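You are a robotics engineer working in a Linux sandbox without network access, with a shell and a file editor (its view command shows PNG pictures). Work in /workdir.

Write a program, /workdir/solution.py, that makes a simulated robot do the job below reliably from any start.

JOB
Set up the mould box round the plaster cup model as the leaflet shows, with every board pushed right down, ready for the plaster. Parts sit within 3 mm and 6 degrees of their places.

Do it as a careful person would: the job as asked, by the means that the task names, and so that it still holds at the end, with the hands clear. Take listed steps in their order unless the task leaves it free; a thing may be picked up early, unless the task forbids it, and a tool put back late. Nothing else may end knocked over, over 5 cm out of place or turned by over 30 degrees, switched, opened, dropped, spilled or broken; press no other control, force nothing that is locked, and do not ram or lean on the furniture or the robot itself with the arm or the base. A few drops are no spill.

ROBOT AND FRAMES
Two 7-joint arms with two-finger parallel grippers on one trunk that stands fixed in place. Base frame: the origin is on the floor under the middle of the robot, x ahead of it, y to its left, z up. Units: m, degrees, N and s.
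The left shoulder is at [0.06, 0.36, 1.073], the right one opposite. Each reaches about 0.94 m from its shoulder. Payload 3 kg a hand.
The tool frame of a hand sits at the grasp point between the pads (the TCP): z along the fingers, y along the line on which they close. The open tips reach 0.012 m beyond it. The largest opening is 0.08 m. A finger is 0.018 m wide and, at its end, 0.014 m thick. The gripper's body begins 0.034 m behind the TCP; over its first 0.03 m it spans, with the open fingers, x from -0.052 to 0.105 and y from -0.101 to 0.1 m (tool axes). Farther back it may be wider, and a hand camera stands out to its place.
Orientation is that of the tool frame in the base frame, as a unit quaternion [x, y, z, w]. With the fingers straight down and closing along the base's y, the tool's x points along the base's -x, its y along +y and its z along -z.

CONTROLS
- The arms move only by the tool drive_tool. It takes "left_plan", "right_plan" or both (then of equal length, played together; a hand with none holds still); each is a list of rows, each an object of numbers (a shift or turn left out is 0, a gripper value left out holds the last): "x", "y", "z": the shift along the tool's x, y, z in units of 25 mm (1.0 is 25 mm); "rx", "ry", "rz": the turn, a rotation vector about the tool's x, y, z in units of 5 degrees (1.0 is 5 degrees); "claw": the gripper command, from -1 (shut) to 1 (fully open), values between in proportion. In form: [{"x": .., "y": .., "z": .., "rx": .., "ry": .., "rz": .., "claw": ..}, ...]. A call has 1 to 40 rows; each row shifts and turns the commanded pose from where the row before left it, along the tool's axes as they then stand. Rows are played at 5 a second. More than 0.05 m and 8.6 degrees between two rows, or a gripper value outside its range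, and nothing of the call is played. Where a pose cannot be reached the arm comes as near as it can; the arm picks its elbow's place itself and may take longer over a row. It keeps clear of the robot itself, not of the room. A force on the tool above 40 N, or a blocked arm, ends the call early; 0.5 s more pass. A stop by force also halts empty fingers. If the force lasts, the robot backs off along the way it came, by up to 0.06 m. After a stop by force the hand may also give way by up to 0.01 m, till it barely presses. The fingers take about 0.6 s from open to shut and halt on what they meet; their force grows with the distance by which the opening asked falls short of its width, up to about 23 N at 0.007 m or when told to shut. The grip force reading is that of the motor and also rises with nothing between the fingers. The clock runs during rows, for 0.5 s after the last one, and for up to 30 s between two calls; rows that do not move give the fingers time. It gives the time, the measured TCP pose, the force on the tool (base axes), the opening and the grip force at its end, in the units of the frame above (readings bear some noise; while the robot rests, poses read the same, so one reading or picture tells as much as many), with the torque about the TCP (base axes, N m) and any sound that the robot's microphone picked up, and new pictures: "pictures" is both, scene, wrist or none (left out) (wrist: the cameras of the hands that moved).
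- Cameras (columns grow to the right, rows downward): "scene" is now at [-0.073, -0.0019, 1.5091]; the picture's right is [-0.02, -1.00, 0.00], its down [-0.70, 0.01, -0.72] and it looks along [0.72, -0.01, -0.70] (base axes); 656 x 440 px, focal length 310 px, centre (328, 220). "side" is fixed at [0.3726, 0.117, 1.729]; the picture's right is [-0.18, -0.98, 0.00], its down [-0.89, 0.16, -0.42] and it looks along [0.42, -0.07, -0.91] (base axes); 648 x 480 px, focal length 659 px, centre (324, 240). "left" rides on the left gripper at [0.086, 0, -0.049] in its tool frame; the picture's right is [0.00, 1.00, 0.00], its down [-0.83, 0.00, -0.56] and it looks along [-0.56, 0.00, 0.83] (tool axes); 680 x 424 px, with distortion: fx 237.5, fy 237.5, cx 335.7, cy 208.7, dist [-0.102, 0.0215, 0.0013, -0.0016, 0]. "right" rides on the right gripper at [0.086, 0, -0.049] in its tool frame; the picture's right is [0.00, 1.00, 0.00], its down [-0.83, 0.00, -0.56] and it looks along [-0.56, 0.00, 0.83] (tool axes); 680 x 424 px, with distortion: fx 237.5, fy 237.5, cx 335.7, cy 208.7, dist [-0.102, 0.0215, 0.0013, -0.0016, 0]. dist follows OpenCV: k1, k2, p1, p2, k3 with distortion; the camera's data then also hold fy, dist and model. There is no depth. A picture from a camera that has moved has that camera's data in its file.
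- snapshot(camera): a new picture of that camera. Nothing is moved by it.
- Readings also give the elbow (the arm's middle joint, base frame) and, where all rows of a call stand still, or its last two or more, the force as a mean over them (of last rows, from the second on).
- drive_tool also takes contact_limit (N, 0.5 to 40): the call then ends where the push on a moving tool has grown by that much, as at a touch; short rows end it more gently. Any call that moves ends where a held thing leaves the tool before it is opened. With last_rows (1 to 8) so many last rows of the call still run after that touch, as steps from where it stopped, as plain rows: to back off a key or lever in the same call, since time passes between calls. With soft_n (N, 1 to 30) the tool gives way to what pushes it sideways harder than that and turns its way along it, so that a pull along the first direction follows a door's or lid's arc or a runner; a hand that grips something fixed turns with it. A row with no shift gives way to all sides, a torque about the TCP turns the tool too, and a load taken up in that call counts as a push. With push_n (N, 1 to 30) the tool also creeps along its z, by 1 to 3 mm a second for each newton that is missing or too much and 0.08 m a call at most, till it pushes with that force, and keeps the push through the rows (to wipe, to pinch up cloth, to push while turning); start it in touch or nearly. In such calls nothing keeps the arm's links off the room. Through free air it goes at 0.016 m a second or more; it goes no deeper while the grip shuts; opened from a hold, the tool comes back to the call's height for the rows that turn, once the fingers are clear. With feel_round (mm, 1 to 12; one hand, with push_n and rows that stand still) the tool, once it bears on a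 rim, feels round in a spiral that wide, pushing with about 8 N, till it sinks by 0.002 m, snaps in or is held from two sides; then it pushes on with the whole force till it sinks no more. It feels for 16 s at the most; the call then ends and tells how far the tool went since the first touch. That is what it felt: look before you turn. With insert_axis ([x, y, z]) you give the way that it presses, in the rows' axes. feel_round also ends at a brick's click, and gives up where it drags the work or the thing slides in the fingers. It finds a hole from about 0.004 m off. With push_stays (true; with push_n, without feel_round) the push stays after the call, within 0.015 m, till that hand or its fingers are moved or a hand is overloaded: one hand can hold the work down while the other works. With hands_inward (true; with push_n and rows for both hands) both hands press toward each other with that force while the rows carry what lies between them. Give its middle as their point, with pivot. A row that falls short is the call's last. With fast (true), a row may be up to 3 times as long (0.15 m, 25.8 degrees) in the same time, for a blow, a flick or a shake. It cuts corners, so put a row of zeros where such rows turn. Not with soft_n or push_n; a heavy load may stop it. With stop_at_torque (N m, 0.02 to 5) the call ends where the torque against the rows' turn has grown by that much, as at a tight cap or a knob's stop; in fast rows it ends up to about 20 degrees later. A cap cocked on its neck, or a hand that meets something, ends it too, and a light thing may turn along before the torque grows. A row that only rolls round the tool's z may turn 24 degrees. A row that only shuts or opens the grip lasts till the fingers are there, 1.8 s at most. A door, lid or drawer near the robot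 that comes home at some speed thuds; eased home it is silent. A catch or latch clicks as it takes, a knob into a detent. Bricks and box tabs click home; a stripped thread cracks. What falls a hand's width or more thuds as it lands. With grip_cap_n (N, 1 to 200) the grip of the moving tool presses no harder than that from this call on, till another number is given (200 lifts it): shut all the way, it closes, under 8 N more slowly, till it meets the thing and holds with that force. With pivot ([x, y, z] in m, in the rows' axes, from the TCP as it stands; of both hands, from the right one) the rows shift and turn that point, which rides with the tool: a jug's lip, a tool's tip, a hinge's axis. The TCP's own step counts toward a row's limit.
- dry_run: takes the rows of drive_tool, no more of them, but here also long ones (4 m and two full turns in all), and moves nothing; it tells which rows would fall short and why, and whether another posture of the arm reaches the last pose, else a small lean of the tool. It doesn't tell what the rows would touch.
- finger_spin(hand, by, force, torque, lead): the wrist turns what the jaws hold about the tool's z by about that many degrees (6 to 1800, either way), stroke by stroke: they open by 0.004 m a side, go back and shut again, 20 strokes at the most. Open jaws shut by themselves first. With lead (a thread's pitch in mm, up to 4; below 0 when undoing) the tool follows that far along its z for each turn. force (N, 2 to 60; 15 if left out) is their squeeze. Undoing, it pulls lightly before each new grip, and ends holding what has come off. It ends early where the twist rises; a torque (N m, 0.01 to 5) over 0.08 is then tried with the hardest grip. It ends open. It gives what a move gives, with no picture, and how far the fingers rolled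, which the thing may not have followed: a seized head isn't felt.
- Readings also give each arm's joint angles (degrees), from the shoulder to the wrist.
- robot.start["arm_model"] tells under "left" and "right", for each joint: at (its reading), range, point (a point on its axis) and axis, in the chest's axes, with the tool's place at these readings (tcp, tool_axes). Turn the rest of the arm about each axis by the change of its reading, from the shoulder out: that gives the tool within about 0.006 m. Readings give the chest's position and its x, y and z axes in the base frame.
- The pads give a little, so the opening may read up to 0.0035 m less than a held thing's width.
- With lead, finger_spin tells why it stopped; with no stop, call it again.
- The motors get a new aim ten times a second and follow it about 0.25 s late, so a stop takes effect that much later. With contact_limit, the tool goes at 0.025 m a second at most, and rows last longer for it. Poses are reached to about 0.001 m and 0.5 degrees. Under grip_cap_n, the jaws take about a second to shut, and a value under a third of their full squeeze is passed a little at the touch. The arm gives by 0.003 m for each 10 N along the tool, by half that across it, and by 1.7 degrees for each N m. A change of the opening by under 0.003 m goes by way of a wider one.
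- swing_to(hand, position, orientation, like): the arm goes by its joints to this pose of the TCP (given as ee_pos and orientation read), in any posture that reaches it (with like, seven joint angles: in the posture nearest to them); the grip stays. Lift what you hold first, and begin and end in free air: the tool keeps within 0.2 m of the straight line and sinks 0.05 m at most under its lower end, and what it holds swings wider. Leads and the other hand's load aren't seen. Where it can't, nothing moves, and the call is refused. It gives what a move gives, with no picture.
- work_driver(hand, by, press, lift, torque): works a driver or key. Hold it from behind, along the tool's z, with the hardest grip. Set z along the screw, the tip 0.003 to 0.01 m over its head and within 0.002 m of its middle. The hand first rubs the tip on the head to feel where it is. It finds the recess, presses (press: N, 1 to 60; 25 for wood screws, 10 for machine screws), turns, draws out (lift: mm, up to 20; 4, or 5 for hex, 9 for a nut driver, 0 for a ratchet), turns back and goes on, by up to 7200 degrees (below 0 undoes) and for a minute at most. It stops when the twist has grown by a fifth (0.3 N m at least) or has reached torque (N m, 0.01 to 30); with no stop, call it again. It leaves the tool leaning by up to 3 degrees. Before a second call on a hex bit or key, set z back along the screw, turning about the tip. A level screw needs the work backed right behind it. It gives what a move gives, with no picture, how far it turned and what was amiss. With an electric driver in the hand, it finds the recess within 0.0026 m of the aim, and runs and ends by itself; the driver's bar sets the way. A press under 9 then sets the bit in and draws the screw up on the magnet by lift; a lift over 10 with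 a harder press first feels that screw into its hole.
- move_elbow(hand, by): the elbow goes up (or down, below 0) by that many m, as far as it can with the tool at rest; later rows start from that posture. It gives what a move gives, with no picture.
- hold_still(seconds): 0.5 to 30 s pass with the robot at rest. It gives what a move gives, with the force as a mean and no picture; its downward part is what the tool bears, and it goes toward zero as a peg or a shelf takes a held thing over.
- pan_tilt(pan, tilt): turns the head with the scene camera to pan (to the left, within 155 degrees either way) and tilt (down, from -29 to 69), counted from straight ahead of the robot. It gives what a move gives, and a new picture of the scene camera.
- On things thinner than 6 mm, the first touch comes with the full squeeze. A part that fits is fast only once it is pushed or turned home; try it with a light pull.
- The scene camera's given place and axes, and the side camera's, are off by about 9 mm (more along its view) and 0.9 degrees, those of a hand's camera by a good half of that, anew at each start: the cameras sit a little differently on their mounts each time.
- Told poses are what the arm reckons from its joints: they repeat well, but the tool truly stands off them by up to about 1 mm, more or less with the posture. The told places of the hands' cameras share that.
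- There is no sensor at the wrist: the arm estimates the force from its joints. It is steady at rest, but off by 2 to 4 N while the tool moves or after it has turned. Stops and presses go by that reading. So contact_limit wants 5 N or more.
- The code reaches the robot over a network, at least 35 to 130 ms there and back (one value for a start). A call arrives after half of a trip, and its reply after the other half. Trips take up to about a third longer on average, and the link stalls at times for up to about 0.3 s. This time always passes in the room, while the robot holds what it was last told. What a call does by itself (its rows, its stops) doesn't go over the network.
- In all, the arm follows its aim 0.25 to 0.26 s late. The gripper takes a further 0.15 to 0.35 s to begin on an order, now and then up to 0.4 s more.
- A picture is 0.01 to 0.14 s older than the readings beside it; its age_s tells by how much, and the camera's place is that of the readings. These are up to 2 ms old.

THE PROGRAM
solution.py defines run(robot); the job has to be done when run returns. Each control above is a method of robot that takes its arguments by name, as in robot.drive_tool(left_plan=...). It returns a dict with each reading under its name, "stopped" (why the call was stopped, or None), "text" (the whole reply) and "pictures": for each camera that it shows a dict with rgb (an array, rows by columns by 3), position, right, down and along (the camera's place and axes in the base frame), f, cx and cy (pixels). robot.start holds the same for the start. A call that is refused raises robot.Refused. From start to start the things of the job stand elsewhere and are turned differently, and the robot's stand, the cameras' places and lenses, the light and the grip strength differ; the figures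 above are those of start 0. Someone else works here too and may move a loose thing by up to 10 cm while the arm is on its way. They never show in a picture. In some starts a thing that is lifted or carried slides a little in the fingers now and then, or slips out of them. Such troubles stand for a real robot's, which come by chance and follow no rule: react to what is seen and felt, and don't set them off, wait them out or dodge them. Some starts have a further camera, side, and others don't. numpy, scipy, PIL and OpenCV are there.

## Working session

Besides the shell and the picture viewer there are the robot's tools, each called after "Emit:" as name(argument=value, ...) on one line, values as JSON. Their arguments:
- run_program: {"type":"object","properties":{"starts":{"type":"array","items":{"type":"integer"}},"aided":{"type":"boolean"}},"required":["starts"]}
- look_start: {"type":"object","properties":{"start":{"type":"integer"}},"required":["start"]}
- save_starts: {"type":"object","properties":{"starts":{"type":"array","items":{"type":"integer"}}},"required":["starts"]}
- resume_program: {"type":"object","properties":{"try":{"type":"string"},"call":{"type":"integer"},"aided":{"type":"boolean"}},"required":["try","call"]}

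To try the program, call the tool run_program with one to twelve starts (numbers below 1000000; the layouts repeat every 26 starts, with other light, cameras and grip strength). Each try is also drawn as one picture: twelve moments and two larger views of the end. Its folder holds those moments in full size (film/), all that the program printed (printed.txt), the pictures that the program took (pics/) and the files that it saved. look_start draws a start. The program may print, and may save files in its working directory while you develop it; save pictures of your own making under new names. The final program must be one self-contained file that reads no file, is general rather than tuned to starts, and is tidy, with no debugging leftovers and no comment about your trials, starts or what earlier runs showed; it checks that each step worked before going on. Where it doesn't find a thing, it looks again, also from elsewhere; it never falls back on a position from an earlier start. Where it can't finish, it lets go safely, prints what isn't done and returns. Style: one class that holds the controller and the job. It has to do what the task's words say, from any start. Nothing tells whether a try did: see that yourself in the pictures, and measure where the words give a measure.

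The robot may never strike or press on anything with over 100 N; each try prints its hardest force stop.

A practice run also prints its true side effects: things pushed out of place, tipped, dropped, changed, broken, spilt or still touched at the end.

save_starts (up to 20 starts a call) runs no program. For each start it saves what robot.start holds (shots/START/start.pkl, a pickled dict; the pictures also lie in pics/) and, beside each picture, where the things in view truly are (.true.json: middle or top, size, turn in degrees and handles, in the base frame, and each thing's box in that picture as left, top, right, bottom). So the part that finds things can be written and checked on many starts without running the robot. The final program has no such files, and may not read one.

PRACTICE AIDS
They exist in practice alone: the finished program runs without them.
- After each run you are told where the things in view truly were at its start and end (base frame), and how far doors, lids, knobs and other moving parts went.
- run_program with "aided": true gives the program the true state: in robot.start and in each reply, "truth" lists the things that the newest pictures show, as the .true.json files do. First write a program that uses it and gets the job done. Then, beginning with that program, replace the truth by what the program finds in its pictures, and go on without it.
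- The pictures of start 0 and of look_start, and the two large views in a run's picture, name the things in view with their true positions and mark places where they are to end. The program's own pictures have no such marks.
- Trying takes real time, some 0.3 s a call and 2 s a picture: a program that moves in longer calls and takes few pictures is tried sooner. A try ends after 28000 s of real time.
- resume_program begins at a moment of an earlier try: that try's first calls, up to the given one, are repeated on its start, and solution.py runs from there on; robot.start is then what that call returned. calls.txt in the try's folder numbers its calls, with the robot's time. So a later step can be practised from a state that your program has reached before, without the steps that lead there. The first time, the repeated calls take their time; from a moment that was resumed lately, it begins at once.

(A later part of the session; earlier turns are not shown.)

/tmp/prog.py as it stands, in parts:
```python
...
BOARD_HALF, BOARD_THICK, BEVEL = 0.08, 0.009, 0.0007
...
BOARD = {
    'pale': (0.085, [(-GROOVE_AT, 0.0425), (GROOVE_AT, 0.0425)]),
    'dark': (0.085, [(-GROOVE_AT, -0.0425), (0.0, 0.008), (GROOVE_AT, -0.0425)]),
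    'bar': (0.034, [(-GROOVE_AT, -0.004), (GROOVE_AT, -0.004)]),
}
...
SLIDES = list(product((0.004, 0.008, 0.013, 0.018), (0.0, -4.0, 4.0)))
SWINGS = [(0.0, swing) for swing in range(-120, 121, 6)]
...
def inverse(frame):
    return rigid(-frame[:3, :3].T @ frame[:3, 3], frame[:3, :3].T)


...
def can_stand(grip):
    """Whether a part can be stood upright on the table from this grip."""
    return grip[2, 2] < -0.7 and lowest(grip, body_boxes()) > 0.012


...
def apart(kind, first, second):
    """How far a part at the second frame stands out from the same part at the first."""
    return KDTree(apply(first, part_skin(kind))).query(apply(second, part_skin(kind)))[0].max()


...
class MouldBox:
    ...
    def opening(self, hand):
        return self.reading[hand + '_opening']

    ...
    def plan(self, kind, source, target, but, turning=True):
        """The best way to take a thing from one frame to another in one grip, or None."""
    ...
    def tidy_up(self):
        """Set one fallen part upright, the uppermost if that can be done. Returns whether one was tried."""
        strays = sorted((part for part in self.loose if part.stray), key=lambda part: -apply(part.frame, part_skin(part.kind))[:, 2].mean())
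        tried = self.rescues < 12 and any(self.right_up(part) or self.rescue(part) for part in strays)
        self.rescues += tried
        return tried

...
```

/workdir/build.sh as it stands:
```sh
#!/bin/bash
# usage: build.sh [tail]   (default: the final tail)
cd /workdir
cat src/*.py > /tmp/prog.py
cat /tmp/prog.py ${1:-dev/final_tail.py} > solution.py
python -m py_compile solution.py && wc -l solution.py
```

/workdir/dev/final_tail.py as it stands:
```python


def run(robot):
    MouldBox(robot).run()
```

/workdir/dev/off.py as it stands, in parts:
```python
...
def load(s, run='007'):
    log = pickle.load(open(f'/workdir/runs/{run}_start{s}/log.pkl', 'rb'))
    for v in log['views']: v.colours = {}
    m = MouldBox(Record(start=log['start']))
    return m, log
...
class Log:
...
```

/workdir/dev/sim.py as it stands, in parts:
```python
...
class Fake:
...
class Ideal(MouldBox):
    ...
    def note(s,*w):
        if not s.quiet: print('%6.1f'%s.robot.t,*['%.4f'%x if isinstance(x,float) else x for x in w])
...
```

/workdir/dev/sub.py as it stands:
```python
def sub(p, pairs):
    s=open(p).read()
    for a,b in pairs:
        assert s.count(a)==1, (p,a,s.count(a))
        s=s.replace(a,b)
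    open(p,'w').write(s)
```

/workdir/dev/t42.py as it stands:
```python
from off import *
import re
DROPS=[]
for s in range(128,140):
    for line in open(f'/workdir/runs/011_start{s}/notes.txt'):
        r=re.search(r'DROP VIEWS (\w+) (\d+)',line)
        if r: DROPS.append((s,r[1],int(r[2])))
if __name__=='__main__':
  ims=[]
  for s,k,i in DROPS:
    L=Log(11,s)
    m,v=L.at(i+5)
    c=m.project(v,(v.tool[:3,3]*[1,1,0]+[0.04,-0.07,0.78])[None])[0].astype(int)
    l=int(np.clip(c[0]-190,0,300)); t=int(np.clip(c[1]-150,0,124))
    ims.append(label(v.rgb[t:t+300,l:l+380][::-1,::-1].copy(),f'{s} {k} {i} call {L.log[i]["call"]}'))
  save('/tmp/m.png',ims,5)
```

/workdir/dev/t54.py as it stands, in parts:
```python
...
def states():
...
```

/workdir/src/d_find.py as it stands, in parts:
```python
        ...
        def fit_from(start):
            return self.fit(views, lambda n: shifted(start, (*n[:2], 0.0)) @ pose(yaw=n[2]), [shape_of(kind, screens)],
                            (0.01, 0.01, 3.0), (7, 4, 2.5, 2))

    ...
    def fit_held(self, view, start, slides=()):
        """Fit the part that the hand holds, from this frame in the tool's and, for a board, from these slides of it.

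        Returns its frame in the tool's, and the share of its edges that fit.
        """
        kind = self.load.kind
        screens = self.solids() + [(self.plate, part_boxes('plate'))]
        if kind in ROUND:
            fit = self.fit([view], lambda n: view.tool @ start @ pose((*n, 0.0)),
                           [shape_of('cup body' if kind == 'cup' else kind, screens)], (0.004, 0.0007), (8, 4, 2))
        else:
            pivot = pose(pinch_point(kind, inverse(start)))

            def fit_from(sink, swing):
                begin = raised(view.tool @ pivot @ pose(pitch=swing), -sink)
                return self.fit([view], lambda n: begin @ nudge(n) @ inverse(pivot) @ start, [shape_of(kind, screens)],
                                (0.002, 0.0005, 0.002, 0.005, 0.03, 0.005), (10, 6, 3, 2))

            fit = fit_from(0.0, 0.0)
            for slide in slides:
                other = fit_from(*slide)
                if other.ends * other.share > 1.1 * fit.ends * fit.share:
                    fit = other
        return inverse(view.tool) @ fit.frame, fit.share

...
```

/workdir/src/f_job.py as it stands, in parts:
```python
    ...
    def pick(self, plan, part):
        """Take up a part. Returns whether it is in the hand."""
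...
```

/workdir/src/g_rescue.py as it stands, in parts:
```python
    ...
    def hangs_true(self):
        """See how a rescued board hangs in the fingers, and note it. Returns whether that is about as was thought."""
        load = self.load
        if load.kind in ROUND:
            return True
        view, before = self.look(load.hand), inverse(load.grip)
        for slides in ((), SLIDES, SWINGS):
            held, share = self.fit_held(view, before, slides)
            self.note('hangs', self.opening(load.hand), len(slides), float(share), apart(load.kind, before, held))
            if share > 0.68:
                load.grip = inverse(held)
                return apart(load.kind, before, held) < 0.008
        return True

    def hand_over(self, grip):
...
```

```bash
cd /workdir && cat src/f_job.py src/h_run.py
```

```text
    # ------------------------------------------------------------------ getting ready

    def note(self, *words):
        pass

    def take_over(self, hand):
        """Make room for this hand by parking the other."""
        if hand != self.active:
            self.park(OTHER[hand])
            self.active = hand

    def view_from(self, hand, frame):
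        """A picture from this pose, or from the nearest that is clear of the trunk and the other hand."""
        frame = shifted(frame, (max(0.0, self.home[hand][0, 3] - frame[0, 3]), 0.0, 0.0))
        while gap(frame, self.home[OTHER[hand]]) < HANDS_APART:
            frame = shifted(frame, (0.0, 0.01 * np.sign(self.shoulder[hand][1]), 0.0))
        self.go(hand, self.within_reach(hand, frame), rest=2)
        return self.look(hand)

    def rise(self, hand):
        self.take_over(hand)
        if self.wound(hand):
            self.park(hand)
        here = self.aim[hand]
        self.go(hand, self.within_reach(hand, raised(here, max(0.0, HIGH - here[2, 3])), 0.005))
        if self.opening(hand) < OPEN - 0.005:
            self.set_fingers(hand, OPEN)

    def find_plate(self):
        """Find the plate roughly with the head's camera, looking about if need be."""
        self.plate = self.spot_plate(self.make_view('scene', self.robot.start['pictures']['scene']))
        for pan in (0, 35, -35, 70, -70):
            if self.plate is not None:
                break
            for hand in HANDS:
                self.park(hand)
            self.plate = self.spot_plate(self.make_view('scene', self.call('pan_tilt', pan=pan, tilt=45)['pictures']['scene']))
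        return self.plate is not None

    def set_up_camera(self, hand):
        """Calibrate a hand's camera on the plate."""
        side, rough = np.sign(self.shoulder[hand][1]), self.plate
        for attempt in range(4):
            self.rise(hand)
            self.plate, self.mount[hand] = rough, self.told_mount[hand]
            x, y, _ = rough[:3, 3]
            views = [self.view_from(hand, hand_pose((x - 0.08 - 0.04 * attempt, y, HIGH - 0.02), -10 * side))]
            self.white[hand] = self.measure_white(views[0], (x, y))
            self.plate = self.search_plate(views[0], rough, 0.14, np.arange(-45, 45, 3), (0.0, -0.018, 0.018))
            x, y, _ = self.plate[:3, 3]
            ahead = self.azimuth(hand, (x, y)) + 20 * side
            for z, yaw, tilt in ((0.88, 60, 0), (0.88, -60, 0), (0.87, 0, 18), (0.89, 0, -14)):
                views.append(self.view_from(hand, hand_pose((x, y, z), ahead + yaw, tilt)))
            good = self.calibrate(views)
            self.note('calibrated', hand, good, self.plate[:3, 3], yaw_of(self.plate))
            if good:
                return True
        return False

    def get_ready(self):
        """Set up both hand cameras, take stock, and turn the plate's frame to face the leaflet."""
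        if not self.find_plate():
            raise Stuck('the casting plate was not found')
        for hand in HANDS[::-1]:
            if not self.set_up_camera(hand):
                raise Stuck(f'the {hand} hand cannot see the plate clearly')
        self.middle = self.plate[:3, 3]
        self.table_map = self.grid(self.middle, MAP_HALF, MAP_CELL, TABLE)
        self.note_surroundings(self.survey())
        ahead = np.degrees(np.arctan2(self.middle[1], self.middle[0])) if self.leaflet is None else yaw_of(self.leaflet)
        self.plate = self.plate @ pose(yaw=90.0 * round((ahead - yaw_of(self.plate)) / 90.0))

    def survey(self):
        """Look over the table from above, with either hand, until every part that is still wanted has been found.

        Returns the views.
        """
        views = []
        for hand, scale, yaw in ((self.active, 1.0, 0), (OTHER[self.active], 0.8, -30), (OTHER[self.active], 1.5, 40)):
            self.rise(hand)
            side = np.sign(self.shoulder[hand][1])
            for x, y in ((-0.10, 0.17), (-0.27, 0.08), (-0.27, -0.10), (-0.10, -0.19), (-0.02, 0.0)):
                spot = self.middle + (scale * x, scale * y * side, 0.0)
                views.append(self.view_from(hand, hand_pose((*spot[:2], HIGH - 0.01), side * yaw, -8)))
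            self.check_boards(views[-5:])
            if self.leaflet is None:
                self.leaflet = self.find_leaflet(views[-5:])
            self.take_stock(views)
            self.note('survey', dict(self.missing()), self.plate[:2, 3], [(part.kind, part.frame[:3, 3], part.frame[2, :3]) for part in self.loose if part.stray])
            if not self.missing():
                break
        return views

    def check_boards(self, views):
        """Follow the plate, and reopen the step of any board that no longer stands in its seat and isn't held by others."""
        standing = [step for step in self.steps if step.done and step.kind in BOARD]
        if not self.follow_plate(views[-1]):
            for step in standing:
                step.done = False
            self.follow_plate(views[-1])
            for step in standing:
                step.done = True
        for step in standing:
            if step.kind == standing[-1].kind and not any(self.in_place(view, step) for view in views[::-1]):
                step.done = step.checked = False

    # ------------------------------------------------------------------ handling

    def travel(self, hand, goal, opening=None):
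        """Go to a pose by the lowest way that keeps the hand and its load clear of everything."""
        self.take_over(hand)
        start, cloud = self.aim[hand], self.obstacles()
        bodies = [(np.eye(4), finger_boxes(max(self.opening(hand), opening or 0.0)) + body_boxes())]
        if self.load is not None:
            bodies.append((inverse(self.load.grip), part_boxes(self.load.kind)))
        for height in np.arange(max(start[2, 3], goal[2, 3]), HIGH + 0.1, 0.015):
            up, over = (raised(end, height - end[2, 3]) for end in (start, goal))
            path = [self.within_reach(hand, frame, 0.004) for frame in [up] + self.between(hand, up, over, 0.035)]
            if all(min(self.clearance(frame @ offset, boxes, cloud), lowest(frame @ offset, boxes) - TABLE) > 0.014
                   for frame in path for offset, boxes in bodies):
                break
        return self.go(hand, path[0], *path, path[-1], goal, opening=opening, rest=2, step=0.036)

    def grasp(self, hand, kind, goal):
        """Go straight down round a thing and shut the fingers. Returns whether they hold its width."""
        self.settle(hand, raised(goal, self.aim[hand][2, 3] - goal[2, 3]), tries=1)
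        stopped = self.move(hand, goal, step=0.02, contact_limit=8.0)
        if not stopped:
            self.settle(hand, goal, tries=1)
            self.set_fingers(hand, 0.0)
        self.note('grasp', kind, bool(stopped), self.miss(hand, goal)[0], self.opening(hand))
        return not stopped and self.holds(hand, kind)

    def holds(self, hand, kind):
        return -0.0045 < self.opening(hand) - HOLD[kind][0] < 0.0015

    def let_go(self, hand, opening, way=(0.0, 0.0, 0.0)):
        """Open the fingers, draw them back along this way in the tool's axes, and lift the hand."""
        self.set_fingers(hand, opening)
        self.load, self.aim[hand] = None, self.tool(hand)
        back = self.aim[hand] @ pose(-0.03 * np.array(way))
        self.go(hand, back, self.within_reach(hand, raised(back, HOVER), 0.003), step=0.02, rest=2)

    def slide_plate(self, slide):
        """Draw the plate over the table."""
        before = self.plate
        kind, plan = self.plan_slide(slide)
        self.note('slide', kind, slide, plan and (plan.hand, float(plan.cost)))
        if plan is None:
            return
        hand = plan.hand
        self.travel(hand, raised(plan.pick, HOVER + 0.02), self.wide(kind))
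        if not self.follow_plate(self.look(hand)) or gap(self.plate, before) > 0.006:
            self.survey()
            return
        goal = shifted(plan.pick, self.plate[:3, 3] - before[:3, 3])
        if self.grasp(hand, kind, goal):
            self.move(hand, shifted(goal, slide), step=0.012, rest=2)
            self.note('slid', self.force(hand))
            self.plate = shifted(self.plate, (self.tool(hand)[:3, 3] - goal[:3, 3]) * (1, 1, 0))
        self.let_go(hand, self.wide(kind))
        if not self.follow_plate(self.look(hand)):
            self.survey()

    def viewpoints(self, plan, part, turn):
        """Poses of the hand from which to look at a part before it is gripped, as they follow from its latest frame."""
        if part.kind in ROUND:
            for height in (OVER_ALL - TABLE, HOVER):
                yield raised(part.frame @ turn @ plan.grip, height)
            return
        over = turn @ shifted(plan.grip, (min(0.0, -0.009 - plan.grip[0, 3]), 0.0, HOVER))
        beside = [self.within_reach(plan.hand, part.frame @ shifted(over, (0.0, side, 0.03)), 0.01) for side in (-0.05, 0.05)]
        _, frame = self.best_pose(plan.hand, beside, self.wide(part.kind), self.obstacles())
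        if frame is not None:
            yield frame
        yield part.frame @ over

    def pick(self, plan, part):
        """Take up a part. Returns whether it is in the hand."""
        hand, kind, views = plan.hand, part.kind, []
        turn = inverse(part.frame) @ plan.pick @ inverse(plan.grip)
        for goal in self.viewpoints(plan, part, turn):
            if not self.travel(hand, self.within_reach(hand, goal, 0.004), self.wide(kind)):
                self.refused.append((hand, plan.pick))
                return False
            views = views * (kind in BOARD) + [self.look(hand)]
            found = self.locate(views, part)
            self.note('hover', kind, None if found is None else found[:3, 3] - part.frame[:3, 3])
            if found is None and (kind in ROUND or len(views) > 1):
                return False
            part.frame = part.frame if found is None else found
        frame = part.frame @ turn
        if found is None:
            return False
        if kind in BOARD:
            self.go(hand, self.within_reach(hand, raised(frame @ plan.grip, 0.04), 0.003), step=0.025)
        if not self.grasp(hand, kind, frame @ plan.grip):
            self.let_go(hand, self.wide(kind))
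            return False
        held = between_pads(inverse(self.tool(hand)) @ frame)
        self.loose = [other for other in self.loose if other is not part]
        self.load = Record(kind=kind, hand=hand, grip=inverse(held), source=self.tool(hand) @ held, view=self.look(hand))
        self.load.mark, self.load.share = self.fit_held(self.load.view, held)
        self.note('taken', self.load.mark[:3, 3] - held[:3, 3], self.load.share)
        return not self.move(hand, raised(self.aim[hand], 0.03), step=0.012)

    def unslipped(self, view, step):
        """Whether the load sits in the fingers as it did when it was taken; if not, its new grip is noted."""
        load = self.load
        if not self.holds(load.hand, load.kind):
            self.note('LOST', self.opening(load.hand))
            return False
        if load.kind in BOARD and self.unchanged(view) > 0.68:
            return True
        frame, share = self.fit_held(view, load.mark, SLIDES)
        points = [(side * BOARD_HALF * (load.kind in BOARD), 0.0, 0.0) for side in (-1, 1)]
        slip = min(np.abs(apply(before @ frame, points) - points)[:, ::2].max() for before in (inverse(load.mark), load.grip))
        self.note('held', float(slip), float(share), self.opening(load.hand))
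        leeway = 1.0 + 0.3 * step.slips
        if slip < leeway * 0.0027 and share * leeway ** 2 > 0.4 * load.share:
            return True
        step.slips += 1
        if load.kind in BOARD and share > 0.7:
            load.grip = inverse(between_pads(frame))
        return False

    def set_down(self, frame):
        """Stand the load at this frame, on the table or in its slot of the rack, and let go of it."""
        load, hand = self.load, self.load.hand
        if self.opening(hand) > 0.004:
            self.travel(hand, self.within_reach(hand, raised(frame @ load.grip, 0.04), 0.003))
            for aside in (0.0, 0.0015, -0.0015, 0.003, -0.003):
                goal = frame @ pose((0.0, aside, 0.0)) @ load.grip
                self.go(hand, raised(goal, 0.03), step=0.008, rest=2)
                self.settle(hand, raised(goal, 0.03))
                self.move(hand, raised(goal, -0.008), step=0.003, contact_limit=7.0)
                self.note('set down', self.miss(hand, goal)[0])
                if frame[2, 3] < TABLE + 0.002 or self.miss(hand, goal)[0][2] > -0.01 or not self.holds(hand, load.kind):
                    break
        self.let_go(hand, self.wide(load.kind))

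    def place_pose(self, step):
        """How the load is to be turned in its seat for the easiest pose of the hand, or None if there is none."""
        load, seat = self.load, self.plate @ step.seat
        turns = [pose(yaw=yaw) for yaw in ((0.0, 180.0) if load.kind in BOARD else np.arange(0.0, 360.0, 15.0))]
        _, frame = self.best_pose(load.hand, [seat @ turn @ load.grip for turn in turns], self.wide(load.kind), self.obstacles())
        return None if frame is None else inverse(seat) @ frame @ inverse(load.grip)

    def sight(self, step):
        """Look at the load and at the plate under it. Returns whether both are as they should be."""
        load = self.load
        view, before = self.look(load.hand), self.plate
        if not self.unslipped(view, step):
            return False
        seen = self.follow_plate(view, [(view.tool @ inverse(load.grip), part_boxes(load.kind))])
        self.note('plate', seen, self.plate[:3, 3] - before[:3, 3], float(yaw_of(self.plate) - yaw_of(before)))
        return seen

    def put(self, plan, step):
        """Carry the load to its seat and lower it in. Returns whether it is past every rim."""
        load, hand, gates = self.load, plan.hand, GATES[step.kind]
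        step.misses = 0
        turn = inverse(self.plate @ step.seat) @ plan.place @ inverse(plan.grip)

        def goal(height):
            return raised(self.plate @ step.seat @ turn @ pose((*HOPS[step.misses], 0.0)) @ load.grip, height)

        for _ in range(3):
            before = self.plate
            over = goal(max(gates[0][0] + 0.014, OVER_ALL - 0.04 - (self.plate @ step.seat)[2, 3]))
            if not self.travel(hand, self.within_reach(hand, over, 0.004)) or not self.sight(step):
                return False
            if gap(self.plate, before) < 0.005:
                break
            turn = self.place_pose(step)
            if turn is None:
                return False
        foot = inverse(load.grip)[:3, 3]
        self.go(hand, goal(gates[0][0]), step=0.02, rest=2)
        for start, end in gates:
            while True:
                if not self.sight(step):
                    return False
                self.move(hand, goal(start))
                self.settle(hand, goal(start), foot)
                before = self.miss(hand, goal(start), foot)
                stopped = self.move(hand, goal(end), step=0.003, rest=2, contact_limit=10.0)
                short = -self.miss(hand, goal(max(end, 0.0)))[0][2]
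                self.note('PUSH', step.misses, bool(stopped), float(short), end, 'before', *before, 'after', self.miss(hand, goal(0.0), foot)[0][:2], self.force(hand))
                if not self.holds(hand, load.kind):
                    return False
                if short < (0.0016 if end > 0.0 else 0.0022):
                    break
                self.move(hand, goal(start), step=0.004, rest=2)
                step.misses += 1
                if step.misses == len(HOPS):
                    return False
        if end > 0.0:
            stopped = self.move(hand, goal(-0.003), step=0.004, contact_limit=12.0)
            self.note('down', bool(stopped), float(-self.miss(hand, goal(0.0))[0][2]), self.force(hand))
        return True

    def touch(self, hand, frame, spare, force):
        """Bring the shut fingertips down on something that stands up to spare over this pose, till they push that hard."""
        self.travel(hand, self.within_reach(hand, raised(frame, max(0.02, spare + 0.015)), 0.003), 0.0)
        self.go(hand, raised(frame, spare + 0.006), step=0.02)
        self.move(hand, raised(frame, -0.014), step=0.003, contact_limit=force)
        self.aim[hand] = self.tool(hand)

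    def lift_off(self, hand):
        self.move(hand, raised(self.aim[hand], 0.008), step=0.004, rest=0)
        self.go(hand, self.within_reach(hand, raised(self.aim[hand], 0.025), 0.003), step=0.02)

    def press(self, step, along):
        """Push a board down with the shut fingertips near this place along it. Returns how high its top still stands."""
        hand, frame = self.plan_press(step.kind, self.plate @ step.seat, along, step)
        if hand is None:
            return np.inf
        self.touch(hand, frame, step.proud, 30.0)
        step.proud = max(0.0, -self.miss(hand, frame)[0][2])
        self.note('pressed', step.kind, along, float(step.proud), self.force(hand))
        self.lift_off(hand)
        return step.proud

    def press_home(self, step):
        """Press a board in the middle, and at its ends too if it stands proud. Returns whether it is right down."""
        for _ in range(3):
            if self.press(step, 0.0) < 0.0016:
                return True
            self.press(step, -0.045)
            self.press(step, 0.045)
        return self.press(step, 0.0) < 0.002

    # ------------------------------------------------------------------ the job

    def make_room(self, step):
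        """The plan and the part for a step, after sliding the plate if that makes it easier."""
        group = 'board' if step.kind in BOARD else step.kind
        slide = None if group in self.cramped else self.slide_nearer(step)
        if slide is not None:
            self.slide_plate(slide)
        plan, part = self.choose(step)
        if plan is None or plan.cost > 4.0:
            slide = self.slide_clear(step, plan.cost if plan else np.inf)
            if slide is not None:
                self.cramped.add(group)
                self.slide_plate(slide)
                plan, part = self.choose(step)
        return plan, part

    def seated(self, step):
        """Whether the hand that has just left a part sees it in its seat, from where it is or from higher up."""
        hand = self.active
        for lift in (0.0, 0.04, 0.04):
            if lift:
                self.go(hand, self.within_reach(hand, raised(self.aim[hand], lift), 0.004), rest=2)
            view = self.look(hand)
            if self.follow_plate(view) and self.in_place(view, step):
                return True
        return False

    def check(self, step):
        """See that a part is in its seat, and push it right down if it is a board. Returns whether all is well."""
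        step.done = step.checked = self.seated(step) and (step.kind in ROUND or self.press_home(step) and self.seated(step))
        self.note('verified', step.done)
        return step.checked

    def attempt(self, step):
        """One go at a step. Returns whether it has worked."""
        plan, part = self.make_room(step)
        self.note('STEP', step.kind, plan and (plan.hand, float(plan.cost), plan.grip[:3, 3], float(np.degrees(np.arcsin(plan.grip[0, 2])))))
        if plan is None:
            any(self.rescue(part) for part in self.loose if part.kind == step.kind)
            return False
        lifted = self.pick(plan, part)
        if self.load is None:
            return False
        step.source = self.load.source
        if not (lifted and self.put(plan, step)):
            self.set_down(step.source)
            return False
        hand = plan.hand
        step.proud = max(0.0, (self.tool(hand) @ inverse(self.load.grip))[2, 3] - (self.plate @ step.seat)[2, 3])
        self.let_go(hand, self.wide(step.kind))
        step.done = True
        return self.check(step)

    def tidy_up(self):
        """Set one fallen part upright, the uppermost if that can be done. Returns whether one was tried."""
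        strays = sorted((part for part in self.loose if part.stray), key=lambda part: -apply(part.frame, part_skin(part.kind))[:, 2].mean())
        tried = self.rescues < 12 and any(self.right_up(part) or self.rescue(part) for part in strays)
        self.rescues += tried
        return tried

    def run(self):
        try:
            self.get_ready()
            while step := next((step for step in self.steps if not step.checked), None):
                if self.tidy_up():
                    self.survey()
                    continue
                found = step.done or any(part.kind == step.kind and not part.stray for part in self.loose)
                step.tries += 1 if found else 3
                if step.tries > 9:
                    raise Stuck(f'the {NAMES[step.kind]} could not be ' + ('put in place' if found else 'picked up'))
                if not (found and (self.check(step) if step.done else self.attempt(step))):
                    self.survey()
        except Stuck as trouble:
            print(f'Not finished: {trouble}. Not in place:', ', '.join(NAMES[step.kind] for step in self.steps if not step.checked))
        for hand in HANDS:
            self.park(hand)
```

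```bash
cd /workdir/dev && cat sub.py && cat tail.py && cat drop_add.py && cat t54.py && cat sim.py && cat mkresume.py && cat nt.sh
```

```text
def sub(p, pairs):
    s=open(p).read()
    for a,b in pairs:
        assert s.count(a)==1, (p,a,s.count(a))
        s=s.replace(a,b)
    open(p,'w').write(s)


import copy, pickle, time, traceback
np.set_printoptions(precision=4, suppress=True, linewidth=200)


class Logged(MouldBox):
    def __init__(self, robot):
        self.log, self.lines, self.count = [], [], 0
        super().__init__(robot)

    def state(self):
        load = self.load and Record(**{k: v for k, v in vars(self.load).items() if k != 'view'})
        return copy.deepcopy({k: v for k, v in dict(vars(self), load=load).items() if k not in ('robot', 'log', 'lines', 'reading', 'clutter', 'table_map', 'backdrop', 'random', 'rng')})

    def call(self, control, **arguments):
        self.count += 1
        reply = super().call(control, **arguments)
        heard = [line for line in reply['text'].split('\n') if 'sound' in line or 'hear' in line]
        if reply.get('stopped') or heard:
            self.note('  !', control, (reply.get('stopped') or '')[:80], *heard, self.tool(self.active or 'left')[:3, 3], self.reading[(self.active or 'left') + '_joint angles'])
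        return reply

    def look(self, camera):
        view = super().look(camera)
        kept = copy.copy(view)
        kept.colours = {}
        self.log.append(dict(view=kept, call=self.count, state=self.state(), clutter=self.clutter, truth=self.reading.get('truth'), elbow=self.reading[camera + '_elbow'], joints=self.reading[camera + '_joint angles']))
        self.lines.append('      [view %d call %d]' % (len(self.log) - 1, self.count))
        return view

    def note(self, *words):
        self.lines.append('%4d %6.1f ' % (self.count, self.reading['time']) + ' '.join('%.4f' % w if isinstance(w, float) else str(w) for w in words).replace('array', ''))


def logged_run(job, start):
    try:
        job.run()
    except Exception:
        print(traceback.format_exc()[-700:])
    pickle.dump(dict(start=dict(start), log=job.log, end=job.state(), backdrop=job.backdrop), open('log.pkl', 'wb'))
    open('notes.txt', 'w').write('\n'.join(job.lines) + '\n')


def run(robot):
    logged_run(Logged(robot), robot.start)


class Dropper(Logged):
    """Practice only: opens the fingers once, early in the carry of one part."""
    armed = False
    victim = None

    def move(self, hand, *goals, **options):
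        if self.armed and self.load is not None and len(goals) > 3:
            self.armed = False
            path = []
            for goal in goals:
                path += self.between(hand, path[-1] if path else self.aim[hand], goal, 0.036, 8.0)
            k = int(min(self.rng.integers(1, 8), len(path) - 3))
            rows = self.rows(self.aim[hand], path)[:k + 3]
            rows[k]['claw'] = float(2 * (HOLD[self.load.kind][0] + 0.004) / OPEN - 1)
            self.call('drive_tool', **{hand + '_plan': rows})
            self.set_fingers(hand, OPEN)
            self.set_fingers(hand, 0.0)
            self.aim[hand] = self.tool(hand)
            self.note('DROPPED', self.load.kind, k, len(path), self.aim[hand][:3, 3])
            return 'dropped'
        return super().move(hand, *goals, **options)

    def put(self, plan, step):
        if self.victim is None:
            self.rng = np.random.default_rng(int(self.robot.start['pictures']['left']['rgb'].sum()))
            self.victim = int(self.rng.choice([4, 6, 7, 8, 9, 10, 11], p=[.1, .1, .15, .15, .17, .17, .16]))
        if self.victim >= 0 and step is self.steps[self.victim]:
            self.armed, self.victim = True, -1
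        return super().put(plan, step)

    def survey(self):
        views = super().survey()
        self.fruitless = (getattr(self, 'fruitless', 0) + 1) * bool(self.missing())
        if self.fruitless == 2:
            raise Stuck('gave up the search early')
        return views


def run(robot):
    logged_run(Dropper(robot), robot.start)
from off import *
from t42 import DROPS
def states():
    for n in range(22):
        if not os.path.exists(f'/tmp/drop{n}.pkl'): continue
        s,k,i=DROPS[n]
        L=Log(11,s); m,_=L.at(i+4); vars(m).update(pickle.load(open(f'/tmp/drop{n}.pkl','rb')))
        m.loose=[p for p in m.loose if p.kind!='key']
        yield f'd{n} 11/{s} v{i+4}',m
    for s in range(140,152):
        L=Log(13,s); seen=[]
        for i,e in enumerate(L.log):
            st=[p for p in e['state']['loose'] if p.stray and not any(k==p.kind and np.allclose(f,p.frame,atol=.03) for k,f in seen)]
            if st and len(seen)<6:
                m,_=L.at(i); m.only=[p.frame for p in st]; seen+=[(p.kind,p.frame) for p in st]
                yield f'13/{s} v{i}',m
if __name__=='__main__':
  for name,m in states():
    if len(sys.argv)>1 and name.split()[0] not in sys.argv[1:]: continue
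    m.reachable=lambda *a: True; m.refused=[]
    for p in m.loose:
        if p.stray and (not hasattr(m,'only') or any(np.allclose(f,p.frame) for f in m.only)):
            t=time.time(); ln=lean_of(p.frame)
            if not m.settled(p.kind,p.frame).stray: print(name,p.kind,'upright now'); continue
            up=None
            if p.kind in BOARD and (ln<=(19,2.5)).all():
                m.touch=lambda *a:None; m.move=lambda *a,**k:None; m.lift_off=lambda h:None
                up=m.right_up(p)
            plan=m.plan_rescue(p)
            print(name,p.kind,'lean %.0f %.0f z %.3f'%(*ln,apply(p.frame,part_skin(p.kind))[:,2].mean()),'%.0fs'%(time.time()-t),'right_up',up,plan and '%s cost %.1f w %.3f at %s z %s stand %s swap %s'%(plan.hand,plan.cost,plan.width,plan.grip[:3,3].round(3),plan.pick[:3,2].round(2),plan.stand[:2,3].round(2),plan.swap and ((plan.swap.frame@plan.grip)[:3,2].round(2),(plan.swap.frame@plan.swap.grip)[:3,2].round(2),round(plan.swap.cost,1))),flush=True)
# a stand-in robot for catching plain coding errors: ideal moves, ideal vision
from off import *
import copy, random
class Fake:
    class Refused(Exception): pass
    def __init__(s,start):
        s.start=start; s.T={h:rigid(start[h+'_ee_pos'],Rotation.from_quat(start[h+'_orientation']).as_matrix()) for h in HANDS}; s.o={h:.08 for h in HANDS}; s.t=0; s.width=0; s.n=0
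    def reply(s,stopped=None):
        r=dict(time=s.t,stopped=stopped,text='')
        for h in HANDS:
            r[h+'_ee_pos']=s.T[h][:3,3].copy(); r[h+'_orientation']=Rotation.from_matrix(s.T[h][:3,:3]).as_quat(); r[h+'_opening']=s.o[h]; r[h+'_ft_force']=[0,0,0]; r[h+'_elbow']=np.array([.06,.36 if h=='left' else -.36,1.39]); r[h+'_joint angles']=[0]*7
        return r
    def dry_run(s,**k): return dict(stopped=None,text='every row is in reach')
    def drive_tool(s,left_plan=None,right_plan=None,**k):
        s.n+=1
        for h,plan in (('left',left_plan),('right',right_plan)):
            assert plan is None or 1<=len(plan)<=40
            for row in plan or []:
                sh=np.array([row.get(a,0) for a in 'xyz'])*.025; rv=np.radians(5*np.array([row.get('r'+a,0) for a in 'xyz']))
                assert np.linalg.norm(sh)<=.05 and np.degrees(np.linalg.norm(rv))<=8.6,(sh,rv)
                s.T[h]=s.T[h]@nudge(np.r_[sh,rv]); s.t+=.2
                if 'claw' in row: s.o[h]=max((row['claw']+1)*.04,s.width if len(plan)==1 else 0)
        return s.reply()
class Ideal(MouldBox):
    quiet=False
    def note(s,*w):
        if not s.quiet: print('%6.1f'%s.robot.t,*['%.4f'%x if isinstance(x,float) else x for x in w])
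    def look(s,h): return Record(tool=s.tool(h),camera=h)
    def locate(s,views,part): return part.frame
    def fit_held(s,view,start,*a): return (start@pose((.004,0,0)) if random.random()<.05 else start),1.0
    def unchanged(s,v): return 0.0
    def follow_plate(s,*a): return True
    def in_place(s,*a): return True
    def get_ready(s): pass
    def survey(s):
        s.rise(s.active); s.note('survey')
        for st in s.steps:
            if not st.done and st.source is not None and not any(gap(p.frame,st.source)<.01 for p in s.loose): s.loose.append(Record(kind=st.kind,frame=st.source,stray=False))
    def grasp(s,hand,kind,goal):
        s.robot.width=HOLD[kind][0]; r=super().grasp(hand,kind,goal); s.robot.width=0; return r
    def move(s,hand,*goals,**o):
        if o.get('contact_limit')==10.0 and random.random()<.2: goals=(raised(goals[-1],.008),)
        return super().move(hand,*goals,**o)
def make(run,start,i=None):
    L=Log(run,start); i=i or next(i for i,e in enumerate(L.log) if e['state']['loose'])
    m,_=L.at(i); r=Fake(L.start); j=Ideal(r)
    for k in ('mount','white','plate','leaflet','clutter','loose','middle'): setattr(j,k,getattr(m,k))
    for p in j.loose: p.stray=False
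    return j
if __name__=='__main__':
    random.seed(1); j=make(sys.argv[1],sys.argv[2]); t=time.time(); j.run(); print(j.robot.t,j.robot.n,time.time()-t)
# usage: mkresume.py run start view [max_attempts] -> builds solution.py that goes on from that view with a survey; prints the call
from off import *
import base64, zlib
run, s, i = sys.argv[1], sys.argv[2], int(sys.argv[3]); most = int(sys.argv[4]) if len(sys.argv) > 4 else 99
L = Log(run, s); m, _ = L.at(i)
if m.backdrop is None: upgrade(L, m)
m.loose = [p for p in m.loose if not (p.kind == 'key' and getattr(p, 'stray', False))]
for p in m.loose: p.stray = getattr(p, 'stray', False)
if not os.environ.get('KEEP'): m.load = None
state = {k: v for k, v in vars(m).items() if k not in ('robot', 'reading', 'table_map', 'random', 'count', 'armed', 'dropped')}
start = {k: v for k, v in L.start.items() if k not in ('truth',)}
start['pictures'] = {c: {k: v for k, v in p.items() if k != 'rgb'} for c, p in start['pictures'].items()}
blob = base64.b64encode(zlib.compress(pickle.dumps((start, state)))).decode()
extra = open(os.environ['EXTRA']).read() if os.environ.get('EXTRA') else ''
tail = open('tail.py').read() + f'''

class Resumed(Logged):
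    tried = 0

    def get_ready(self):
        self.survey()

    def attempt(self, step):
        self.tried += 1
        if self.tried > {most}:
            raise Stuck('enough')
        return super().attempt(step)
{extra}


def run(robot):
    import base64, zlib
    start, state = pickle.loads(zlib.decompress(base64.b64decode("{blob}")))
    job = Resumed(Record(start=start))
    vars(job).update(state)
    job.robot = robot
    job.reading.update(robot.start)
    job.table_map = job.grid(job.middle, MAP_HALF, MAP_CELL, TABLE)
    logged_run(job, start)
'''
open('/tmp/resume_tail.py', 'w').write(tail)
os.system('/workdir/build.sh /tmp/resume_tail.py')
print('call', L.log[i]['call'])
#!/bin/bash
# usage: nt.sh run start [from-pattern] : the notes without the chatter
f=$(printf "/workdir/runs/%03d_start%s/notes.txt" $1 $2)
awk -v p="${3:-DROPPED}" '/\[view/{v=$2;next} $0~p{on=1} on{print "v" v, $0}' $f | grep -v " spot \| racked \| in place \| plate True\| held \| taken \[\| hover .* \[\| verified True\|force on the tool changed\|free fit" | sed 's/np.float64//g; s/  */ /g; s/\([0-9]\.[0-9][0-9][0-9]\)[0-9]*/\1/g' | cut -c1-${4:-260}
```

```bash
cd /workdir/dev && python - <<'E'
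from sub import sub
sub('../src/d_find.py',[("""            fit = fit_from(0.0, 0.0)
            for slide in slides:
                other = fit_from(*slide)
                if other.ends * other.share > 1.1 * fit.ends * fit.share:
                    fit = other
""","""            fits = [fit_from(*slide) for slide in [(0.0, 0.0), *slides]]
            fit = max(fits, key=lambda fit: fit.share ** 2 * fit.count * fit.ends * (1.3 if fit is fits[0] else 1.0))
""")])
sub('../src/g_rescue.py',[("""        for slides in ((), SLIDES, SWINGS):
            held, share = self.fit_held(view, before, slides)
            self.note('hangs', self.opening(load.hand), len(slides), float(share), apart(load.kind, before, held))
            if share > 0.68:
                load.grip = inverse(held)
                return apart(load.kind, before, held) < 0.008
        return True
""","""        held, share = self.fit_held(view, before, SLIDES + SWINGS)
        self.note('hangs', self.opening(load.hand), float(share), apart(load.kind, before, held))
        if share > 0.68:
            load.grip = inverse(held)
        return apart(load.kind, before, inverse(load.grip)) < 0.008
""")])
sub('../src/f_job.py',[("""        frame, share = self.fit_held(view, load.mark, SLIDES)
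""","""        frame, share = self.fit_held(view, load.mark, SLIDES)
        if load.kind in BOARD and share < 0.7:
            swung = self.fit_held(view, load.mark, SWINGS)
            frame, share = swung if swung[1] > 0.7 else (frame, share)
""")])
sub('t54.py',[("plan.pick[:3,2].round(2),plan.stand[:2,3].round(2),plan.swap and ((plan.swap.frame@plan.grip)[:3,2].round(2),(plan.swap.frame@plan.swap.grip)[:3,2].round(2),round(plan.swap.cost,1)))","(p.frame@plan.grip)[:3,2].round(2),can_stand(plan.grip),'')")])
E
cd .. && cat dev/tail.py dev/drop_add.py > dev/drop_tail.py && ./build.sh dev/tail.py && cd dev && cat off.py | head -70 && timeout 500 python sim.py 10 116 | tail -5
```

```text
2058 solution.py
import os, sys, pickle, json, glob, time
os.system('cat /workdir/src/*.py > /tmp/prog.py')
sys.path.insert(0, '/tmp')
from prog import *
np.set_printoptions(precision=4, suppress=True, linewidth=160)
STARTS = [0, 1, 4, 8, 11, 12, 14, 18, 20, 21, 22, 24]
def load(s, run='007'):
    log = pickle.load(open(f'/workdir/runs/{run}_start{s}/log.pkl', 'rb'))
    for v in log['views']: v.colours = {}
    m = MouldBox(Record(start=log['start']))
    return m, log
def truth(s):
    out = {}
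    for f in glob.glob(f'/workdir/shots/{s%26}/pics/*.true.json'):
        for t in json.load(open(f))['things']:
            out[(t['name'], tuple(t['centre']))] = t
    return [t for t in out.values() if 'foot_top_z' in t]
def draw(m, view, pts, col=(255, 0, 255), img=None, sc=2):
    if img is None: img = cv2.resize(view.rgb, None, fx=sc, fy=sc, interpolation=cv2.INTER_CUBIC)
    for p in m.project(view, pts):
        q = (p + 0.5) * sc - 0.5
        if abs(q).max() < 1e4: cv2.circle(img, (int(round(q[0])), int(round(q[1]))), 1, col, -1)
    return img
def save(name, imgs, cols=2):
    h = max(i.shape[0] for i in imgs); w = max(i.shape[1] for i in imgs)
    W = np.zeros((h * ((len(imgs) + cols - 1) // cols), w * cols, 3), np.uint8)
    for k, i in enumerate(imgs):
        if i.ndim == 2: i = np.repeat((np.clip(i, 0, 1) * 255).astype(np.uint8)[..., None], 3, 2)
        W[(k // cols) * h:(k // cols) * h + i.shape[0], (k % cols) * w:(k % cols) * w + i.shape[1]] = i
    cv2.imwrite(name, W[..., ::-1])
def loadcal(s):
    m, log = load(s)
    c = pickle.load(open('/workdir/dev/cal.pkl', 'rb'))[s]
    m.mount, m.white, m.plate = c['mount'], c['white'], c['plate']['left']
    return m, log

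NAME = {'key': 'mould key', 'collar': 'pouring collar', 'cup': 'plaster cup model', 'ring': 'foot ring', 'pale': 'pale cottle board', 'dark': 'dark cottle board', 'bar': 'bridge bar'}
def true_parts(s):
    return [Record(kind=k, frame=pose((*t['centre'][:2], t['foot_top_z'][0]), t['yaw'] if k in BOARD else 0), seat=None) for k, n in NAME.items() for t in truth(s) if t['name'] == n]
class Log:
    def __init__(self, run, s):
        d = pickle.load(open(f'/workdir/runs/{int(run):03d}_start{s}/log.pkl', 'rb'))
        self.d, self.log, self.start = d, d['log'], d['start']
    def at(self, i):
        import copy
        e = self.log[i]; m = MouldBox(Record(start=self.start))
        vars(m).update(copy.deepcopy(e['state'])); m.clutter = e['clutter']
        for st in m.steps: st.checked = getattr(st, 'checked', st.done)
        if self.d.get('backdrop') is not None and m.middle is not None:
            m.table_map = m.grid(m.middle, MAP_HALF, MAP_CELL, TABLE); m.backdrop = self.d['backdrop'] if m.ground is not None else None
        v = copy.copy(e['view']); v.colours = {}
        if v.tool is not None:
            h = v.camera
            m.reading[h + '_ee_pos'] = v.tool[:3, 3]; m.reading[h + '_orientation'] = Rotation.from_matrix(v.tool[:3, :3]).as_quat(); m.reading[h + '_opening'] = v.opening
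        return m, v
def label(im, text):
    im = np.ascontiguousarray(im); cv2.putText(im, str(text), (4, 16), cv2.FONT_HERSHEY_SIMPLEX, 0.55, (255, 0, 255), 1, cv2.LINE_AA); return im
def overlay(m, v, kind, frame, solids=(), sc=4, pad=14, reach=2, shapes=None, box=None):
    P = []; im = cv2.resize(v.rgb, None, fx=sc, fy=sc, interpolation=cv2.INTER_CUBIC)
    im = (255 * (im / 255.0) ** 0.7).astype(np.uint8)
    for sh, mat in shapes or [(shape_of(kind, []).edges, shape_of(kind, []).material)]:
        p, tg, o, cr = sh(apply(inverse(frame), m.eye(v))); R = frame[:3, :3].T
        seen, good, px, nrm = m.find_edges(v, frame, (p, tg, o, cr), Record(screens=list(solids), material=mat), reach)
        mp = m.project(v, apply(frame, p)); P.append(mp[seen])
        for q, col in [(q, (255, 0, 255)) for q in mp[seen]] + [(q, (0, 255, 0)) for q in px[good > 0]]:
            cv2.circle(im, tuple(((q + .5) * sc - .5).round().astype(int).tolist()), 1, col, -1)
    P = np.vstack(P); lo = np.maximum(P.min(0) - pad, 0).astype(int) * sc; hi = (P.max(0) + pad).astype(int) * sc
    if box: lo, hi = np.array(box[:2]) * sc, np.array(box[2:]) * sc
    return im[lo[1]:hi[1], lo[0]:hi[0]]
def upgrade(L, m):
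 309.6 plate True [0. 0. 0.] 0.0000
 312.0 PUSH 0 False -0.0030 -0.0030 before [ 0. -0. -0.] [-0.  0.  0.] after [ 0. -0.] [0 0 0]
 317.2 pressed bar 0.0000 0.0000 [0 0 0]
 318.4 verified True
321.7999999999903 280 3.0273783206939697
```

```bash
cd /workdir/dev && cat > t58.py <<'E'
# smoke test of the rescue with the stand-in robot
from sim import *
from t54 import states
class R(Ideal):
    def fit_stray(s,views,kind,guess,but=None): return Record(frame=guess,share=.9,count=200,numbers=np.zeros(6))
    def fit_held(s,view,start,*a): return start,1.0
    def set_fingers(s,hand,opening):
        s.robot.width=s.next_width if s.load is None else BOARD_THICK; super().set_fingers(hand,opening); s.robot.width=0
    def plan_rescue(s,part):
        p=super().plan_rescue(part); s.next_width=p and p.width; return p
for name,m in states():
    if name.split()[0] not in sys.argv[1:]: continue
    L=Log(13,145); j=R(Fake(L.start))
    for k,v in vars(m).items():
        if k not in ('robot','reading','aim','load','refused'): setattr(j,k,v)
    j.next_width=0
    print('=====',name); j.tidy_up()
E
timeout 550 python t58.py 13/145 13/141 2>&1 | cut -c1-220 | tail -70
```

```text
===== 13/145 v89
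   3.0 RESCUE dark ('right', 3.098252393936529, 0.0555, array([0.0595, 0.0159, 0.0638]), array([-0.2133,  0.3777, -0.901 ]))
   9.0 inspected 0.9000 200 [0. 0. 0. 0. 0. 0.] 0.0000
  12.4 approached [ 0. -0. -0.] [ 0. -0.  0.]
  12.6 shut 0.0425 [0 0 0]
  14.8 lifted 0.0425 [0 0 0]
  14.8 onward (True, array([0.8177, 0.0482, 0.8799]))
  24.0 hangs 0.0425 1.0000 0.0000
  30.0 offered 0.9000 200 [0. 0. 0. 0. 0. 0.]
  32.6 at the board [ 0. -0.  0.] [-0.  0.  0.]
  32.8 handed over True 0.0090 [0 0 0]
  40.8 onward (False, array([0.7565, 0.2489, 0.79  ]))
  46.8 hangs 0.0090 1.0000 0.0000
  51.8 set down [ 0.    -0.     0.008]
===== 13/145 v95
   3.0 RESCUE dark ('right', 3.0966196759770943, 0.0555, array([-0.0595, -0.0159,  0.0638]), array([-0.2134,  0.3766, -0.9015]))
   9.0 inspected 0.9000 200 [0. 0. 0. 0. 0. 0.] 0.0000
  12.4 approached [ 0.  0. -0.] [-0.  0.  0.]
  12.6 shut 0.0425 [0 0 0]
  14.8 lifted 0.0425 [0 0 0]
  14.8 onward (True, array([0.8122, 0.0482, 0.8875]))
  27.8 hangs 0.0425 1.0000 0.0000
  33.8 offered 0.9000 200 [0. 0. 0. 0. 0. 0.]
  36.2 at the board [-0. -0. -0.] [-0.  0.  0.]
  36.4 handed over True 0.0090 [0 0 0]
  44.2 onward (False, array([0.6565, 0.2489, 0.79  ]))
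  47.0 hangs 0.0090 1.0000 0.0000
  52.0 set down [ 0.    -0.     0.008]
===== 13/145 v100
   3.0 RESCUE dark ('right', 3.0845921416281166, 0.0555, array([0.0595, 0.0159, 0.0638]), array([-0.2375,  0.3607, -0.9019]))
   9.0 inspected 0.9000 200 [0. 0. 0. 0. 0. 0.] 0.0000
  12.4 approached [-0. -0.  0.] [-0. -0.  0.]
  12.6 shut 0.0425 [0 0 0]
  14.8 lifted 0.0425 [0 0 0]
  14.8 onward (True, array([0.8177, 0.0482, 0.8799]))
  25.2 hangs 0.0425 1.0000 0.0000
  31.2 offered 0.9000 200 [0. 0. 0. 0. 0. 0.]
  33.8 at the board [ 0. -0. -0.] [-0.  0.  0.]
  34.0 handed over True 0.0090 [0 0 0]
  42.0 onward (False, array([0.6565, 0.2489, 0.79  ]))
  45.0 hangs 0.0090 1.0000 0.0000
  50.0 set down [-0.     0.     0.008]
===== 13/145 v105
   3.0 RESCUE dark ('right', 3.0846284989193644, 0.0555, array([-0.0595, -0.0159,  0.0638]), array([-0.2499,  0.3558, -0.9005]))
   9.0 inspected 0.9000 200 [0. 0. 0. 0. 0. 0.] 0.0000
  12.2 approached [ 0. -0.  0.] [-0. -0.  0.]
  12.4 shut 0.0425 [0 0 0]
  14.6 lifted 0.0425 [0 0 0]
  14.6 onward (True, array([0.8122, 0.0482, 0.8875]))
  23.6 hangs 0.0425 1.0000 0.0000
  29.6 offered 0.9000 200 [0. 0. 0. 0. 0. 0.]
  32.2 at the board [ 0.  0. -0.] [-0. -0.  0.]
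  32.4 handed over True 0.0090 [0 0 0]
  40.2 onward (False, array([0.6565, 0.2489, 0.79  ]))
  43.0 hangs 0.0090 1.0000 0.0000
  48.0 set down [0.    0.    0.008]
===== 13/145 v110
   3.0 RESCUE dark ('right', 3.086251675865328, 0.0555, array([-0.0595, -0.0159,  0.0638]), array([-0.2415,  0.3609, -0.9008]))
   9.0 inspected 0.9000 200 [0. 0. 0. 0. 0. 0.] 0.0000
  12.2 approached [ 0. -0. -0.] [ 0.  0. -0.]
  12.4 shut 0.0425 [0 0 0]
  14.6 lifted 0.0425 [0 0 0]
  14.6 onward (True, array([0.8122, 0.0482, 0.8875]))
  23.6 hangs 0.0425 1.0000 0.0000
  29.6 offered 0.9000 200 [0. 0. 0. 0. 0. 0.]
  32.0 at the board [ 0. -0. -0.] [-0. -0.  0.]
  32.2 handed over True 0.0090 [0 0 0]
  40.0 onward (False, array([0.6565, 0.2489, 0.79  ]))
  42.8 hangs 0.0090 1.0000 0.0000
  47.8 set down [-0.    -0.     0.008]
```

```bash
cd /workdir && ./build.sh dev/tail.py
```

```text
2058 solution.py
```

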